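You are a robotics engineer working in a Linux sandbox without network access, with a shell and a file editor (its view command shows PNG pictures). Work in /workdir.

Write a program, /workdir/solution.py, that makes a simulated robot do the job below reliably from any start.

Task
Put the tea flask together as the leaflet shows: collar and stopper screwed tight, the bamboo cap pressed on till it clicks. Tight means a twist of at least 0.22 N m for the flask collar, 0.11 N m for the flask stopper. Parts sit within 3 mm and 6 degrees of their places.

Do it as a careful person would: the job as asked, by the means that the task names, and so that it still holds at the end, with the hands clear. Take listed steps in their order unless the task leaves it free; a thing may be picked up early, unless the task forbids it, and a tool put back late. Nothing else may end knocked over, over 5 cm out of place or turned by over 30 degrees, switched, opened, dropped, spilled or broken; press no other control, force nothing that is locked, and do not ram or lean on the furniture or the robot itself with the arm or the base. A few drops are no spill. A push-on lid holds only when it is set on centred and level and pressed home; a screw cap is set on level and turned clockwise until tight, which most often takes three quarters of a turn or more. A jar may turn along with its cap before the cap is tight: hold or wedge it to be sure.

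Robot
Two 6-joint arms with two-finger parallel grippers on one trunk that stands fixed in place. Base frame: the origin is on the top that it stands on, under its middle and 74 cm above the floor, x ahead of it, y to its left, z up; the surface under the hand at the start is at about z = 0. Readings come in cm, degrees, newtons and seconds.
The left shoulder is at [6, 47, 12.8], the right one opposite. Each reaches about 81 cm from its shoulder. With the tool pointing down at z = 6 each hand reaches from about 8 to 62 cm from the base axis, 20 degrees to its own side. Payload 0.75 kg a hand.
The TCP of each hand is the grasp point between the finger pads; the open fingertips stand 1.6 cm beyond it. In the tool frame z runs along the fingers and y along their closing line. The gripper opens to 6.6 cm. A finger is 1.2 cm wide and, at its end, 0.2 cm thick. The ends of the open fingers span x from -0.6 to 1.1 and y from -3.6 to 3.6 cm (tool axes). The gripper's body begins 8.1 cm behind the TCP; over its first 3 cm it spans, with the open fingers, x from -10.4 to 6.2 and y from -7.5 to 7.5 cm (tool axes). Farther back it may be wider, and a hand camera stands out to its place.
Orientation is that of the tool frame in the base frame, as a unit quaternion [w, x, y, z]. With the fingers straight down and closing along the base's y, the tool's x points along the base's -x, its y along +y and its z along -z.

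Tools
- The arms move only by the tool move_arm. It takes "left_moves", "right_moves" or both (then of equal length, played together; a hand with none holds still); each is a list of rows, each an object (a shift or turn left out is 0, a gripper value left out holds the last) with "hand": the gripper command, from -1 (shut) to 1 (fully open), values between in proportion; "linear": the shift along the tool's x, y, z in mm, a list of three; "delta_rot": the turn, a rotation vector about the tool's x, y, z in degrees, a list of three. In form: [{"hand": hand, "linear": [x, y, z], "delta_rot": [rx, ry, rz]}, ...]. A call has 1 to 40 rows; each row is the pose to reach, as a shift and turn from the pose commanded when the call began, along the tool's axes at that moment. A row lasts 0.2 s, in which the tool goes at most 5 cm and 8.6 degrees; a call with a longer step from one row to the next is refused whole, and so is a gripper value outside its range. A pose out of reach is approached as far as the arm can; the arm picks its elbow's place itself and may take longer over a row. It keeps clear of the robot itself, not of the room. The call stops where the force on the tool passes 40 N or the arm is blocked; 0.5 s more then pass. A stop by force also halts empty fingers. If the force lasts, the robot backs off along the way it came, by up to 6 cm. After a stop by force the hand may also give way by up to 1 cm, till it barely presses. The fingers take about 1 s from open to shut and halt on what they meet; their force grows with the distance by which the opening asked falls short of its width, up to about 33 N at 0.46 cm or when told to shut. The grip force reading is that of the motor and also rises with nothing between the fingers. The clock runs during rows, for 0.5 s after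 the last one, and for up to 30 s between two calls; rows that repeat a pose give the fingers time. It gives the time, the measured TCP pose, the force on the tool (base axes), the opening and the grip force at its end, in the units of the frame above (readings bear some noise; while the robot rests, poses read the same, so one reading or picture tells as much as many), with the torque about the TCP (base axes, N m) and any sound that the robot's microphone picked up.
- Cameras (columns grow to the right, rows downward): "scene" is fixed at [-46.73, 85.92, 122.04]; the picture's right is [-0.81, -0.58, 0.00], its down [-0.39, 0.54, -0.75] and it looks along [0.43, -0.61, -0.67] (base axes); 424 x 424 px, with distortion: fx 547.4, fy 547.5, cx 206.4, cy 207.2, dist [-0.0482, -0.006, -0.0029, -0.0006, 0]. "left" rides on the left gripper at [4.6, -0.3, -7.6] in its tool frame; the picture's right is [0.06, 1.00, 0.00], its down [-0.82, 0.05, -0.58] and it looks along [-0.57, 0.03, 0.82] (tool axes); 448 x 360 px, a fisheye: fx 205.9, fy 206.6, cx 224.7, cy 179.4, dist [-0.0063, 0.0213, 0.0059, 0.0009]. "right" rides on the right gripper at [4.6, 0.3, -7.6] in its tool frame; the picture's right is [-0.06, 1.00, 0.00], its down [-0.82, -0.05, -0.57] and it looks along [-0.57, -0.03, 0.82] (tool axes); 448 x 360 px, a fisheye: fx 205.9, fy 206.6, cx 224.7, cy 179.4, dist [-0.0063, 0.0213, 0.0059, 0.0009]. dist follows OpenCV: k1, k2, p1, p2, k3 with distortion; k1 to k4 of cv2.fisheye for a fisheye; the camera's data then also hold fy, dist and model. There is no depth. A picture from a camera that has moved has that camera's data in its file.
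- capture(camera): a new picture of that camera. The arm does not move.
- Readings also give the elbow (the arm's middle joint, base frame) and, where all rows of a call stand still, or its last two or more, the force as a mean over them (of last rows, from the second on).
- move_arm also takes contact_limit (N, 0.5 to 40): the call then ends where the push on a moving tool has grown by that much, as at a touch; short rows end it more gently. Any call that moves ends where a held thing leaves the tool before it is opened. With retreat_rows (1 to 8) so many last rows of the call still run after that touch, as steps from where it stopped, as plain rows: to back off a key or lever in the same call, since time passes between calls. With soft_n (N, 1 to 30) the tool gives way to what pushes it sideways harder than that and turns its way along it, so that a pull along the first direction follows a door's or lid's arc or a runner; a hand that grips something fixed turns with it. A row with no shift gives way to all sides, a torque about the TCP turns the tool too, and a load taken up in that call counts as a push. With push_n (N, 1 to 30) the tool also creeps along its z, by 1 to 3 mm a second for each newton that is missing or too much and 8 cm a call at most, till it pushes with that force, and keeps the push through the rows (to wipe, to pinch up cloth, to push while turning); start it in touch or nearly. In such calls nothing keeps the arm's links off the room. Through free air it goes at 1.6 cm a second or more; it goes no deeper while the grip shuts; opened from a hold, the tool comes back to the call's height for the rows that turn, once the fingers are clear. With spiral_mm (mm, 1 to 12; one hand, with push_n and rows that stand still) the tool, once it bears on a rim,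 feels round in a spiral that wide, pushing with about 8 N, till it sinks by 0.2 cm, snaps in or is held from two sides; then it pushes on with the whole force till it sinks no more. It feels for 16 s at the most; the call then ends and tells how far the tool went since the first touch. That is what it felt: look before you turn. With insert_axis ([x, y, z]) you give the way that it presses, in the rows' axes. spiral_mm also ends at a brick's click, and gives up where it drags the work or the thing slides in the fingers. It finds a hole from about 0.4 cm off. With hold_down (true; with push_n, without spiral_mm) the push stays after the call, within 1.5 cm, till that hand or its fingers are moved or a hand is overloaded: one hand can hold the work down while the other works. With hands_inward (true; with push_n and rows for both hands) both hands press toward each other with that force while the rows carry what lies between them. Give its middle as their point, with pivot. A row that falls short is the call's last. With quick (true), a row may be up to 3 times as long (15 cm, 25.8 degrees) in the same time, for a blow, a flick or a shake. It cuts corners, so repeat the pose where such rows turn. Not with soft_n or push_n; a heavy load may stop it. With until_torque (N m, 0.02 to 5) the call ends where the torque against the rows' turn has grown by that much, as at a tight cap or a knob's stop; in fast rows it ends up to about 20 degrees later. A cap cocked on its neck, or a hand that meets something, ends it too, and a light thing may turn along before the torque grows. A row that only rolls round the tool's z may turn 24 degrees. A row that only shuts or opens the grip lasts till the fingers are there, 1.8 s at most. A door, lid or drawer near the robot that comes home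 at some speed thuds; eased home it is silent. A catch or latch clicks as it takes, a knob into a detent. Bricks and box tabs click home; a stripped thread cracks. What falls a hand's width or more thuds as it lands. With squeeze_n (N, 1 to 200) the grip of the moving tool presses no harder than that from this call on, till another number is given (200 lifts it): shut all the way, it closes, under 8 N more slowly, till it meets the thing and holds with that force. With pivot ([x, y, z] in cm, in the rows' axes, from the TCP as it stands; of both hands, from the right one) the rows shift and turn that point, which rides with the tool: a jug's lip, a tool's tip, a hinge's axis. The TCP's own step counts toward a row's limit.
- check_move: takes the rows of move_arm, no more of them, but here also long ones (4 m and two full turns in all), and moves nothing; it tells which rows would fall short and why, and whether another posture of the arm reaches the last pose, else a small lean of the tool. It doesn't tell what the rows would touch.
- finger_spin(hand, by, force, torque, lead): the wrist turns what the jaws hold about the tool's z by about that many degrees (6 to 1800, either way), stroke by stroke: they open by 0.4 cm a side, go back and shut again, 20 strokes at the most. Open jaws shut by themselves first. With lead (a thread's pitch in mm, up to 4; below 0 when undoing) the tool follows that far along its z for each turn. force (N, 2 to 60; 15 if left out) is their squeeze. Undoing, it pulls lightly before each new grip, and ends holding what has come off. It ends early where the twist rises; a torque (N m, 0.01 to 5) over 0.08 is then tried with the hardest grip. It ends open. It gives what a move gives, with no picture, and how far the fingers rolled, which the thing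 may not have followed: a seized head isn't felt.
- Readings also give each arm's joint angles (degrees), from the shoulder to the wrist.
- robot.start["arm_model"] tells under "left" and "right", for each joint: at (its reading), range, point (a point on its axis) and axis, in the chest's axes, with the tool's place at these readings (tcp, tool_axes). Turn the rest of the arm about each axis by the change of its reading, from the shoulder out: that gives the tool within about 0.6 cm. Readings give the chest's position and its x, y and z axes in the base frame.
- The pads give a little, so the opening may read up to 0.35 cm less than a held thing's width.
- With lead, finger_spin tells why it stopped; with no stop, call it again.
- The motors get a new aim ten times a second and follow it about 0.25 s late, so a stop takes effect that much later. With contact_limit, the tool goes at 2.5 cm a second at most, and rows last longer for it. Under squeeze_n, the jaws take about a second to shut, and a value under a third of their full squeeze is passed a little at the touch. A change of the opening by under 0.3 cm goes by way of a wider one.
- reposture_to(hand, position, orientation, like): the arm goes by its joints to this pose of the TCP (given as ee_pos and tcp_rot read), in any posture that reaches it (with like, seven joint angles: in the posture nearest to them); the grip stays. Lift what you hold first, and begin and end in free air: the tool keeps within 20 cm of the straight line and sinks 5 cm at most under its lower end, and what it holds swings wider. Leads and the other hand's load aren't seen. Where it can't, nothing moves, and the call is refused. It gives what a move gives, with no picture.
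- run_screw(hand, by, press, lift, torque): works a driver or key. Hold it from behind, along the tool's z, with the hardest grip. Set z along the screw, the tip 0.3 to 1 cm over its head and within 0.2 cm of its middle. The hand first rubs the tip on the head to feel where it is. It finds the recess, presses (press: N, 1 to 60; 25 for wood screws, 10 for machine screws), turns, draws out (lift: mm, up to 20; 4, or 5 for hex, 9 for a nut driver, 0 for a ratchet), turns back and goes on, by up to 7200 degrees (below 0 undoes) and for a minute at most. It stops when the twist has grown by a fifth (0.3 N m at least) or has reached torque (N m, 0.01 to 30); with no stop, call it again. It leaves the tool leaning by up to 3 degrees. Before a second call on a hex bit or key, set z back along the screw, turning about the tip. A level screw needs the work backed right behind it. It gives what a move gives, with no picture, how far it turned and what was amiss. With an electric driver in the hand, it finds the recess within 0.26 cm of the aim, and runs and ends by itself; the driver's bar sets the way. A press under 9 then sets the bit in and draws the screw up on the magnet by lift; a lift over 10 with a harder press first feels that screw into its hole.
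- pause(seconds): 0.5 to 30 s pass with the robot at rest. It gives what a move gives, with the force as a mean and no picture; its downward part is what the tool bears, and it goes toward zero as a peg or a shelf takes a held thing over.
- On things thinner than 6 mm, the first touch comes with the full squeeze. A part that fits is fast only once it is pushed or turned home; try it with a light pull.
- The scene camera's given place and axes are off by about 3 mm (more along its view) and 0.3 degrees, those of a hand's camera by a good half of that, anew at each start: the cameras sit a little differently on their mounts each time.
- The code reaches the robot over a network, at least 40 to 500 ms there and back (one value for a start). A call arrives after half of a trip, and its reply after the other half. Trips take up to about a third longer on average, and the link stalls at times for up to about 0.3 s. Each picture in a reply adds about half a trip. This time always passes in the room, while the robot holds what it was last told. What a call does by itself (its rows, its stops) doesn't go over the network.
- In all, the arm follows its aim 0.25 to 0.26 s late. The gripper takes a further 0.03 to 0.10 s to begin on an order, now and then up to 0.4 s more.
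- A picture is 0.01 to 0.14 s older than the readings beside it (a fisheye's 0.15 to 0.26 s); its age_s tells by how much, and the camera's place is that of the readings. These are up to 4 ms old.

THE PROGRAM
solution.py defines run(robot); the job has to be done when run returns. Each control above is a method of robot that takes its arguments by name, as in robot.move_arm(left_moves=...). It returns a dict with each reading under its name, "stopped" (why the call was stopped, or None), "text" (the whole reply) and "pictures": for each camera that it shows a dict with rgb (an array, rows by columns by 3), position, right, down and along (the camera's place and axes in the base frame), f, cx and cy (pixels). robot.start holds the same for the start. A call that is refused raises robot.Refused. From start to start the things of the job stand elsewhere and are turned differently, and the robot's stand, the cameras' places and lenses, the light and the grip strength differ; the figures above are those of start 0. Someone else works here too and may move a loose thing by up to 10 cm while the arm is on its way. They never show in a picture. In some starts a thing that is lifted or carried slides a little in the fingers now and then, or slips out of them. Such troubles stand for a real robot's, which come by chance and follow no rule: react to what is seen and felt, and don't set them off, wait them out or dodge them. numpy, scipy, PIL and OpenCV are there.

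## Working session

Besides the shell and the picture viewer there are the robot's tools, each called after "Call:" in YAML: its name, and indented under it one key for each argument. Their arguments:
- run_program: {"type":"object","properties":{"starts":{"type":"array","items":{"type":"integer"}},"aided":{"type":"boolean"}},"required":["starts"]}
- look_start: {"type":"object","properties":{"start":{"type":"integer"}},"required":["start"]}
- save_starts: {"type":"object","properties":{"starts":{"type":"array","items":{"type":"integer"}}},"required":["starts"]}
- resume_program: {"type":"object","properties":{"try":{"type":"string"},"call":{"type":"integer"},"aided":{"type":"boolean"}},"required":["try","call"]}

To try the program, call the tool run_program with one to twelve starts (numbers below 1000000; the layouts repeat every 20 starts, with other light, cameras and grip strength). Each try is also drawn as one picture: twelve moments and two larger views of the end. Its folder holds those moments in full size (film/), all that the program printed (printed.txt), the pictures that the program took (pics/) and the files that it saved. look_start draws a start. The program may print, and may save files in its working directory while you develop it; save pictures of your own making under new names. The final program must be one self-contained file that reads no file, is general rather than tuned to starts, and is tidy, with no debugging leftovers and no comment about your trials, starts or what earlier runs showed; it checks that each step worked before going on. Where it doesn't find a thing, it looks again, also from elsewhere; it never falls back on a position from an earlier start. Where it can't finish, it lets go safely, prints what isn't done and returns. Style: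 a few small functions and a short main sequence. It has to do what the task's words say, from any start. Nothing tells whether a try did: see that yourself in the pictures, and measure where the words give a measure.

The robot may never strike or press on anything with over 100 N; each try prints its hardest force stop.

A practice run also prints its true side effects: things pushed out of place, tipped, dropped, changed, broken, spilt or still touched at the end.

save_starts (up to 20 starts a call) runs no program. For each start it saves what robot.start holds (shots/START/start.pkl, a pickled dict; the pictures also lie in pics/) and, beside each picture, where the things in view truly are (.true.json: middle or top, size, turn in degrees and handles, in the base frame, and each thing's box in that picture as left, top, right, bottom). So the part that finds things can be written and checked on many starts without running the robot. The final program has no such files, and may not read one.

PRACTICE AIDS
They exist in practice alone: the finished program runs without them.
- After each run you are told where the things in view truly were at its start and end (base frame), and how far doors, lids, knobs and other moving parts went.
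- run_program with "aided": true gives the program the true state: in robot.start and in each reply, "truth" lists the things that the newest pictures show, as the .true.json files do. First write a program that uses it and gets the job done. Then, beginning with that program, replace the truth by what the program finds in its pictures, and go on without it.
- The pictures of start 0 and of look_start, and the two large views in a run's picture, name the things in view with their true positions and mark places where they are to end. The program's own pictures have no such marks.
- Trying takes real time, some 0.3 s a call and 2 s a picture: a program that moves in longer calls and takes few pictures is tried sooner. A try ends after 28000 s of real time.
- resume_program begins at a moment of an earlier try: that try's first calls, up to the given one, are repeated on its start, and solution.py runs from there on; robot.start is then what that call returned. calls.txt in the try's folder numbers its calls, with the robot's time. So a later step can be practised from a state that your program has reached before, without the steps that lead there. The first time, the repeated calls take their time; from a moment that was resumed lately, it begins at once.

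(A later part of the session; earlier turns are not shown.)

```bash
cd /workdir && ls && cat dev/mk.sh && wc -l src/*.py && cat src/a_base.py src/f_job.py
```

```text
dev
final.py
pics
runs
shots
solution.py
src
src_bak1
src_bak2
start0
cd /workdir; cat src/[a-f]_*.py > final.py; if [ "$1" = final ]; then cp final.py solution.py; else cat final.py dev/wrap.py $1 > solution.py; fi; python -c "import solution"
  123 src/a_base.py
  168 src/b_see.py
  135 src/c_world.py
  164 src/d_arm.py
  110 src/e_room.py
  435 src/f_job.py
 1135 total
"""Puts the tea flask together: sleeve, basket, collar, stopper and cap, in the leaflet's order.

Lengths are in cm and angles in degrees; poses are 4 x 4 matrices in the base frame. The motors
misread the hands by some degrees, so every picture refines the arms' calibration together with
the parts' poses, and all goals are given as true poses.
"""
from collections import namedtuple
from operator import itemgetter

import cv2
import numpy as np
from numpy.linalg import inv, norm
from scipy import ndimage
from scipy.spatial.transform import Rotation

# tubes: (inner radius, outer radius, bottom, top); hull: radius and height of the lower and upper
# outline; contrast: RGB weights that make the part brighter than the table; grip: height of the
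# TCP over the part's bottom; width: opening when gripped; home: its bottom's height on the flask.
Part = namedtuple('Part', 'tubes hull contrast grip width home')
PARTS = {
    'flask': Part([(0, 2.89, .7, .85), (1.87, 2.22, 11.8, 11.92)], (2.9, .7, 2.9, .9),
                  (1, 0, 0), 10., 5.1, 0.),
    'sleeve': Part([(2.75, 2.93, .04, 5.46)], (2.95, 0, 2.95, 5.5),
                   (-.5, 1, -.5), 4.8, 5.75, 1.),
    'basket': Part([(0, 1.8, 0, 5.1), (1.67, 2.25, 5.1, 5.18)], (2.25, 5.2, 2.25, 5.2),
                   (1, 0, -.6), 5.2, 3.9, 6.8),
    'collar': Part([(0, 2.72, .16, 1.65), (0, 2.33, 1.65, 2.9)], (2.72, .2, 2.5, 2.4),
                   (-.33, -.33, -.33), 2.3, 5.35, 10.85),
    'stopper': Part([(0, 1.3, 0, 1.15), (0, 1.67, 1.15, 2.35)], (1.6, .7, 1.69, 2.2),
                    (.6, -.5, -.5), 3., 3.2, 12.7),
    'cap': Part([(0, 2.74, .24, 3.29)], (2.74, .2, 2.74, 3.3),
                (1, 0, -1), 2.5, 5.4, 12.5),
}
STEPS = ['sleeve', 'basket', 'collar', 'stopper', 'cap']
REST = {'sleeve': .3, 'basket': 2.2, 'collar': .55, 'stopper': .4, 'cap': .15}  # let go this far above home
STUCK = {'sleeve': 3., 'basket': .45, 'collar': .14, 'stopper': .14, 'cap': .45}  # any higher, it is on a rim
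# twist: N m to be read at the wrist, its own friction included; turn: about how far the thread runs;
# grip: height of the TCP over the part's bottom, such that the fingertips clear what is below.
Thread = namedtuple('Thread', 'twist turn grip')
THREADS = {'collar': Thread(.37, 720, 2.3), 'stopper': Thread(.22, 530, 3.3)}
TRAVEL_Z, HOLD_Z = 20., 8.8  # heights of an empty hand on its way, and of the hand that holds the flask
WORK_ROLL = 160  # how far the wrist rolls to either side
BEARING = 14.  # N; more than the joints' friction shows in free air
SURE, TRIES = .7, 7  # match score that leaves no doubt; attempts for each part
SURVEY = [[(20, 20, 62), (27, 12, -31), (30, 20, -131)], [(14, 14, 150), (34, 24, 0), (22, 32, 100)]]  # x, y, roll
OTHER = {'left': 'right', 'right': 'left'}
SHOULDER = {'left': np.array([6., 47., 12.8]), 'right': np.array([6., -47., 12.8])}


class Trouble(Exception):
    """A step did not work out and has to be tried anew."""


# ---------------------------------------------------------------- geometry

def pose(shift=(0, 0, 0), turn=(0, 0, 0)):
    result = np.eye(4)
    result[:3, :3] = cv2.Rodrigues(np.radians(np.array(turn, float)))[0]
    result[:3, 3] = shift
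    return result


def turn_of(matrix):
    return np.degrees(Rotation.from_matrix(matrix[:3, :3]).as_rotvec())


def apply(matrix, points):
    return points @ matrix[:3, :3].T + matrix[:3, 3]


def ramp(value, zero, one):
    return np.clip((value - zero) / (one - zero), 0, 1)


def lattice(*axes):
    """All points of a lattice, given the (first, last, step) of each axis."""
    ticks = [np.arange(first, last + 1e-6, step) for first, last, step in axes]
    return np.stack(np.meshgrid(*ticks, indexing='ij'), -1).reshape(-1, len(axes))


def circle(step):
    """Points of the level unit circle, step degrees apart."""
    angles = np.radians(np.arange(0, 360, step))
    return np.c_[np.cos(angles), np.sin(angles), 0 * angles]


def camera_pose(picture):
    result = pose(picture['position'])
    axes = np.array([picture[key] for key in ('right', 'down', 'along')]).T
    result[:3, :3] = Rotation.from_matrix(axes).as_matrix()
    return result


def height(name):
    return PARTS[name].tubes[-1][3]


def radius(name):
    return max(tube[1] for tube in PARTS[name].tubes)


def joint_axes(model, angles):
    """Direction of, and a point on, each joint's axis at these joint angles."""
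    chain, axes = np.eye(4), []
    for axis, point, at, angle in zip(model['axis'], model['point'], model['at'], angles):
        if any(axis):
            axis, point = np.array(axis), np.array(point) + [0, 0, SHOULDER['left'][2]]
            axes.append((chain[:3, :3] @ axis, apply(chain, point)))
            chain = chain @ swing(axis, point, angle - at)
    return axes


def swing(axis, point, angle):
    """The turn about an axis that runs through a point."""
    result = pose(turn=axis * angle)
    result[:3, 3] = point - result[:3, :3] @ point
    return result


def slack(axes, offsets):
    """What takes a hand from where it is read to where it is, given the joints' offsets."""
    return np.linalg.multi_dot([swing(*axis, offset) for axis, offset in zip(axes, offsets)])



# ---------------------------------------------------------------- the job

NEARBY = lattice((-1.05, 1.05, .15), (-1.05, 1.05, .15), (0, 0, 1))  # shifts of a thing on the table
AROUND = lattice((-2.4, 2.4, .15), (-2.4, 2.4, .15), (-1.5, 1.5, .15))  # of the flask, seen from the side
SLIDES = lattice((-1.2, 1.2, .08), (-.16, .16, .08), (-.6, 2.4, .12))  # and of a thing in the fingers


class Job:
    def __init__(self, robot):
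        self.arms = {side: Arm(robot, side) for side in SHOULDER}
        self.world, self.room = World(self.arms), None
        self.turned, self.fast = dict.fromkeys(THREADS, 0), set()
        for arm in self.arms.values():
            arm.world = self.world

    # ---- looking

    def sight(self, view, name, centre, span):
        """Score and place of a standing thing in a picture; the flask also shows by what is on it."""
        camera, world = self.world.camera(view), self.world
        shown = [(name, 0)] + [(part, world.lift(part)) for part in world.on(name)]
        return max((search(view, camera, part, centre, span, lift) for part, lift in shown), key=itemgetter(0))

    def spot(self, view, name):
        """Where a standing thing shows in a picture by both colour and outline; None if it does not."""
        world, expected, options = self.world, self.world.place(name), []
        for span, need in ((1.2, .2), (12, .45)):
            score, place = self.sight(view, name, expected, span)
            offset = np.array([*(place - expected), 0]) * (span > 2)
            share, shift = world.align(view, [name, *world.on(name)], offset, NEARBY)
            options.append((score * share - need, expected + shift[:2]))
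            if score * share > .6:
                break
        merit, place = max(options, key=itemgetter(0))
        return place if merit > 0 else None

    def take_in(self, view, moved=.7):
        """Updates the world from a picture and returns the standing things that were seen."""
        world = self.world
        sightings = {name: place for name in world.on('table') if (place := self.spot(view, name)) is not None}
        for name, place in sightings.items():
            if norm(place - world.place(name)) > moved:
                world.stand(name, place)
        world.refine(view, sightings)
        return list(sightings)

    def find(self, arm, name):
        """Takes a picture in which this standing thing has to show."""
        self.world.loosen(name, (.3, .3, 0, 0, 0, 0))
        view = arm.view()
        self.watch_load(arm, view)
        if name not in self.take_in(view):
            raise Trouble(f'the {name} is not where it was')

    def track(self, arm):
        """Refines the flask and the held part from a picture in which the hands hide much of the flask."""
        world, view = self.world, arm.view()
        self.watch_load(arm, view)
        share, shift = world.align(view, ['flask', *world.on('flask')], np.zeros(3), NEARBY)
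        if share < .6:
            if not self.arms[OTHER[arm.side]].level:
                raise Trouble('the flask is not where it was')
            shift *= 0
        world.loosen('flask', (*abs(shift[:2]), 0, 0, 0, 0))
        world.refine(view, {'flask': world.place('flask') + shift[:2]})

    def watch_load(self, arm, view):
        """Follows a part that has slid in the fingers."""
        if arm.load:
            world = self.world
            share, shift = world.align(view, [arm.load], np.zeros(3), SLIDES @ arm.tool[:3, :3].T)
            if share < .4:
                raise Trouble(f'the {arm.load} sits askew in the fingers')
            if norm(shift) > .3:
                world.put(arm.load, arm.side, inv(arm.tool) @ pose(shift) @ world.locate(arm.load), world.HELD)
            world.loosen(arm.load, (.05, .05, .2, 1.5, 1.5, 0))

    def tour(self, stops):
        """Pictures of the table from above, taken by both hands."""
        views = []
        for side, arm in self.arms.items():
            mirror = 1 if side == 'left' else -1
            for x, y, roll in stops:
                tool = tool_pose(side, (x, y * mirror), 31, roll * mirror)
                arm.go(tool)
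                if not self.room and (x, y, roll) == stops[0]:
                    arm.reposture(tool)
                views.append(arm.view())
            self.park(arm)
        return views

    def discover(self, views, name, in_turn):
        """Looks for a part all over the table and, if it is next in turn, on the flask."""
        world = self.world
        score, place = max((self.sight(view, name, np.array([24., 0.]), 42) for view in views), key=itemgetter(0))
        if score > SURE:
            world.stand(name, place)
        elif self.room and in_turn:
            lifts = PARTS[name].home + np.arange(0, 1.6, .5)
            score, lift = max((search(view, world.camera(view), name, world.place('flask'), 1.2, lift)[0], lift)
                              for view in views for lift in lifts)
            world.put(name, 'flask', pose((0, 0, lift)), (.2, .2, 1, 2, 2, 1e-3))
        return score > SURE

    def survey(self, step):
        """Finds the parts that are not mounted yet, and the room round them."""
        views, world = [], self.world
        for stops in SURVEY:
            views += self.tour(stops)
            missing = [name for name in PARTS if name not in self.fast and not self.discover(views, name, name == step)]
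            if not missing:
                seen = sum((self.take_in(view, moved=8) for view in views), [])
                if min(seen.count(name) for name in world.on('table')) > 1:
                    break
        if missing:
            raise Trouble(f'the {missing[0]} is nowhere to be seen standing upright')
        self.room = Room(world, views)

    def lookout(self, arm, name, z, roll):
        """A pose near a thing from which the hand's camera sees it past the fingers."""
        over = tool_pose(arm.side, self.world.place(name), z, roll)
        return min((within_reach(arm.side, over @ pose((-4.5, y, 0)), 58.5) for y in (7, -7)),
                   key=lambda tool: norm(tool[:2, 3] - arm.tool[:2, 3]))

    # ---- handling

    def park(self, arm):
        place = SHOULDER[arm.side][:2] * (2.3, .6)
        if arm.level:
            if arm.tool[2, 3] < TRAVEL_Z - 2:
                self.unhold(arm)
            return arm.reposture(tool_pose(arm.side, place * (1.2, .92), 27, 0))
        arm.rise(TRAVEL_Z)
        arm.go(tool_pose(arm.side, place, 30, np.clip(roll_of(arm.side, arm.tool), -WORK_ROLL, WORK_ROLL)))

    def hover(self, arm, name, z):
        """Centres the open hand over a standing thing that is to be gripped at z; returns the hand's roll."""
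        world, side, top = self.world, arm.side, self.world.top(name)
        arm.rise(TRAVEL_Z)
        roll = self.room.grip_roll(side, world.place(name), z, [name])[1]
        arm.go(within_reach(side, tool_pose(side, world.place(name), TRAVEL_Z + 1, roll) @ pose((-2, 0, 0)), 58.5))
        self.find(arm, name)
        roll = self.room.grip_roll(side, world.place(name), z, [name], roll)[1]
        for _ in range(3):
            place = world.place(name)
            if norm(place - arm.tool[:2, 3]) > 1:
                arm.go(within_reach(side, tool_pose(side, place, max(arm.tool[2, 3], top + 3), roll), 58.5))
            arm.settle(tool_pose(side, place, top + 2.5, roll), .12)
            self.find(arm, name)
            if norm(world.place(name) - place) > 1.5:
                raise Trouble(f'the {name} was moved')
            if norm(world.place(name) - arm.tool[:2, 3]) < .2:
                break
        return roll

    def pick(self, arm, name):
        """Grips a thing from above; the flask by its collar once that is on."""
        world = self.world
        handle = 'collar' if name == 'flask' and 'collar' in world.on('flask') else name
        whole = 'flask' if name in world.on('flask') else name
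        z, top = world.lift(handle) + PARTS[handle].grip, world.top(whole)
        roll = self.hover(arm, whole, z)
        if arm.lower(tool_pose(arm.side, world.place(name), z, roll)) > .5:
            raise Trouble(f'the fingers were stopped short of the {name}')
        arm.grip(True)
        if abs(arm.width - PARTS[handle].width) > .7:
            raise Trouble(f'the grip on the {name} is {arm.width:.1f} cm wide')
        self.take(arm, name)
        if whole != name:
            arm.rise(top + 1 + PARTS[name].grip)

    def take(self, arm, name):
        """Notes that a part is now the load of a hand, whose fingers have centred it between them."""
        held = inv(arm.tool) @ self.world.locate(name)
        held[1, 3] = 0
        arm.load = name
        self.world.put(name, arm.side, held, self.world.HELD)

    def carry(self, arm, place, roll):
        ends = self.room.route(arm, place, roll)
        arm.rise(ends[0][2, 3])
        arm.go(*(raised(end, .8) for end in ends[1:]))

    def goal_for(self, arm, place, z, roll):
        """The tool's pose that has its load upright at this place, its bottom at z."""
        held = inv(arm.tool) @ self.world.locate(arm.load)
        goal = tool_pose(arm.side, place, 0, roll)
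        lean = np.cross((goal @ held)[:3, 2], (0, 0, 1))
        goal = pose(turn=np.degrees(lean) * (norm(lean) > .03)) @ goal
        return pose([*place, z] - (goal @ held)[:3, 3]) @ goal

    def set_down(self, arm, place):
        """Stands the hand's load on the table."""
        name = arm.load
        grip = arm.tool[2, 3] - self.world.locate(name)[2, 3]
        roll = self.room.grip_roll(arm.side, place, grip, (), roll_of(arm.side, arm.tool))[1]
        self.carry(arm, place, roll)
        arm.settle(self.goal_for(arm, place, 1.5, roll), .25)
        arm.lower(self.goal_for(arm, place, -2, roll), 5)
        self.world.stand(name, self.world.place(name))
        arm.grip(False)

    def hold(self, arm):
        """Takes the flask from the side, by the glass above the sleeve."""
        planned = tool = self.room.hold_pose(arm.side, self.world.place('flask'), ['flask'])[1]
        arm.reposture(raised(tool @ pose((0, 0, -16)), 13))
        arm.go(raised(tool @ pose((0, 0, -7)), 3))
        for back, within in ((7, .5), (5.5, .15)):
            arm.settle(tool @ pose((0, 0, -back)), within)
            share, shift = self.world.align(arm.view(), ['sleeve'], np.zeros(3), AROUND)
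            if share < .45:
                raise Trouble('the flask is not in front of the holding hand')
            tool = pose(shift) @ planned
        for back in (2.5, 0):
            goal = tool @ pose((0, 0, -back))
            arm.go(goal, step=1)
            arm.learn(arm.miss(goal) * (1, 1, .5, 0, 0, 0))
        arm.go(tool)
        arm.grip(True)
        if abs(arm.width - PARTS['flask'].width) > .6:
            raise Trouble(f'the hold on the flask is {arm.width:.1f} cm wide')

    def unhold(self, arm):
        arm.grip(False)
        back = arm.tool @ pose((0, 0, -6))
        arm.go(raised(back, .5), raised(back @ pose((0, 0, -6)), 14), step=1.5)

    def let_go(self):
        """Puts down what is carried and takes both hands clear, the upper one first."""
        for arm in sorted(self.arms.values(), key=lambda arm: arm.level):
            arm.lag *= 0
            if arm.load:
                if arm.load != 'flask' and norm(self.world.place(arm.load) - self.world.place('flask')) < 5:
                    arm.rise(self.world.top('flask') + PARTS[arm.load].grip + 2)
                self.set_down(arm, self.room.free_place(arm))
            if arm.width < 6:
                arm.grip(False)
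            if self.room:
                self.park(arm)
            else:
                arm.rise(TRAVEL_Z + 8)

    # ---- mounting

    def work_roll(self, arm, name):
        """The hand's roll with the most room for working on this part at the flask."""
        z = PARTS[name].home + PARTS[name].grip
        return self.room.grip_roll(arm.side, self.world.place('flask'), z, ['flask'])[1]

    def look_at_flask(self, arm, name):
        top = self.world.top('flask')
        arm.rise(top + 3)
        arm.go(self.lookout(arm, 'flask', top + 5, self.work_roll(arm, name)))
        self.find(arm, 'flask')

    def make_room(self, name):
        """Moves the flask if the hands could not reach it, or would be cramped, in the steps from this one on."""
        station = self.room.station(STEPS[STEPS.index(name):])
        if norm(station - self.world.place('flask')) > .1:
            arm = self.arms[self.world.nearer_arm('flask')]
            self.pick(arm, 'flask')
            self.set_down(arm, station)
            self.park(arm)

    def bring(self, arm, name, station):
        """Carries the held part to the flask, which is held if the part is to be screwed; returns the roll."""
        world, roll = self.world, self.work_roll(arm, name)
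        lookout = self.lookout(arm, 'flask', world.top('flask') + PARTS[name].grip + 2, roll)
        self.carry(arm, lookout[:2, 3], roll_of(arm.side, lookout))
        arm.go(raised(lookout, 1))
        self.find(arm, 'flask')
        if norm(world.place('flask') - station) > 1.5:
            raise Trouble('the flask was moved')
        if name in THREADS:
            self.hold(self.arms[OTHER[arm.side]])
            self.track(arm)
        return roll

    def centre(self, arm, offset, roll):
        """Brings the held part just over the flask's axis, plus an offset; returns that place."""
        world = self.world
        for allowed in (.15, .15, .5):
            arm.settle(self.goal_for(arm, world.place('flask') + offset, world.top('flask') + 1, roll))
            self.track(arm)
            if norm(world.place('flask') + offset - world.place(arm.load)) < allowed:
                return world.place('flask') + offset
        raise Trouble(f'the {arm.load} cannot be centred over the flask')

    def set_on(self, arm, name, roll):
        """Lowers the held part until it rests on the flask, and lets go; from a rim it is lifted and aimed anew."""
        world, rest, offset = self.world, PARTS[name].home + REST[name], np.zeros(2)
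        arm.heard = ''
        for _ in range(4):
            place = self.centre(arm, offset, roll)
            arm.lower(self.goal_for(arm, place, rest - 1.5 * (name in (*THREADS, 'cap')), roll))
            if name == 'cap' and 'snap' in arm.heard:
                self.fast.add(name)
            left = world.locate(name)[2, 3] - rest
            if left < STUCK[name] or name in self.fast:
                world.put(name, 'flask', pose((0, 0, rest)), (.08, .08, .3, 1, 1, 1e-3))
                return arm.grip(False)
            offset += (world.place('flask') - world.place(name)) / 2
            arm.rise(world.top('flask') + PARTS[name].grip + 1)
        raise Trouble(f'the {name} is stuck {left:.1f} cm above its seat')

    def regrip(self, arm, name, z):
        """Takes the part on the flask with the wrist wound back; tells whether the fingers have it."""
        arm.spin(roll_of(arm.side, arm.read) - WORK_ROLL)
        arm.settle(tool_pose(arm.side, self.world.place('flask'), z, WORK_ROLL), .15)
        arm.grip(True)
        return abs(arm.width - PARTS[name].width) < .5

    def stroke(self, arm, name, floor, wary):
        """Turns the part clockwise while the wrist can and the hand is above floor; tells whether it got tight."""
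        thread, last = THREADS[name], 0
        fine_until = self.turned[name] + 24 * wary
        arm.send([raised(arm.command, -.2 if wary else -.6)])
        while roll_of(arm.side, arm.read) > 12 - WORK_ROLL and arm.tool[2, 3] > floor:
            fine = last > .15 or self.turned[name] < fine_until
            step = 3 if fine else 7 if self.turned[name] > thread.turn - 70 else 19
            arm.spin(step)
            self.turned[name] += step
            if min(last + .1, arm.twist) > thread.twist:
                arm.spin(-2)
                return True
            last = arm.twist
        return False

    def screw(self, arm, name):
        """Screws the part down till it is tight twice in a row, as a hand that rubs also feels a twist."""
        thread, tight, misses, allowance = THREADS[name], False, 0, 0
        seated = PARTS[name].home + thread.grip
        for _ in range(12):
            before, was_tight = self.turned[name], tight
            if self.regrip(arm, name, seated + allowance + REST[name] * max(1 - before / thread.turn, 0)):
                self.fast.add(name)
                tight = self.stroke(arm, name, seated - .45, was_tight)
                allowance += .2 * (arm.tool[2, 3] < seated - .45)
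                if self.turned[name] > 2 * thread.turn and not (tight or was_tight):
                    self.turned[name] = 0
                    self.fast.remove(name)
                    self.take(arm, name)
                    raise Trouble(f'the {name} does not catch its thread')
            else:
                misses, allowance = misses + 1, allowance - .2
            arm.grip(False)
            if tight and was_tight and 0 < self.turned[name] - before < 30:
                return
            if misses > 1:
                raise Trouble(f'the fingers do not find the {name} on the flask')
        raise Trouble(f'the {name} does not get tight')

    def tighten(self, arm, holder, name):
        """One hand holds the flask while the other screws the part tight."""
        world = self.world
        if not holder.level:
            self.look_at_flask(arm, name)
            self.hold(holder)
            self.track(arm)
            arm.go(tool_pose(arm.side, world.place('flask'), world.top('flask') + 3, roll_of(arm.side, arm.tool)))
        self.screw(arm, name)
        if self.turned[name] < THREADS[name].turn / 2:
            raise Trouble(f'the {name} jams before it is screwed down')
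        arm.rise(world.top('flask') + 2.5)
        self.unhold(holder)

    def press(self, arm):
        """Presses on the middle of the cap with shut fingers until it clicks."""
        top, place, roll = self.world.top('flask'), self.world.place('flask'), self.work_roll(arm, 'cap')
        arm.rise(top + 2.5)
        arm.grip(True)
        arm.settle(tool_pose(arm.side, place, top + 2.3, roll), .12)
        arm.lower(tool_pose(arm.side, place, top - 1, roll))
        while 'snap' not in arm.heard and arm.push < 32 and arm.tool[2, 3] > top:
            arm.send([raised(arm.command, -.25)])
        arm.rise(top + 3)
        arm.grip(False)
        if 'snap' not in arm.heard:
            raise Trouble('the cap did not click')
        self.fast.add('cap')

    def check(self, arm, name):
        """Looks whether the part sits at its height on the flask."""
        world, home = self.world, PARTS[name].home
        world.put(name, 'flask', pose((0, 0, home)), (.1, .1, .4, 1.5, 1.5, 1e-3))
        self.look_at_flask(arm, name)
        if abs(world.locate(name)[2, 3] - home) > .5:
            raise Trouble(f'the {name} sits {world.locate(name)[2, 3] - home:.1f} cm off its height')
        self.fast.add(name)

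    def mount(self, name):
        """One step of the leaflet."""
        self.make_room(name)
        station, side = self.world.place('flask'), self.world.nearer_arm(name)
        arm, holder = self.arms[side], self.arms[OTHER[side]]
        if name not in self.fast:
            self.pick(arm, name)
            self.set_on(arm, name, self.bring(arm, name, station))
        if name in THREADS:
            self.tighten(arm, holder, name)
        if name == 'cap' and name not in self.fast:
            self.press(arm)
        self.check(arm, name)
        self.park(arm)
        if holder.level:
            self.park(holder)


def attempt(job, name, errors):
    """Mounts one part; after a trouble it lets go, looks anew and tries again."""
    for tries in range(TRIES):
        try:
            if tries or not job.room:
                job.let_go()
                job.survey(name)
            job.mount(name)
            return True
        except errors as trouble:
            print(f'Mounting the {name}: {trouble}')
    return False


def run(robot):
    job, errors = Job(robot), (Trouble, robot.Refused)
    for index, name in enumerate(STEPS):
        if not attempt(job, name, errors):
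            print('Not done:', ', '.join(STEPS[index:]))
            break
    for _ in range(TRIES):
        try:
            return job.let_go()
        except errors as trouble:
            print(f'Letting go: {trouble}')
```

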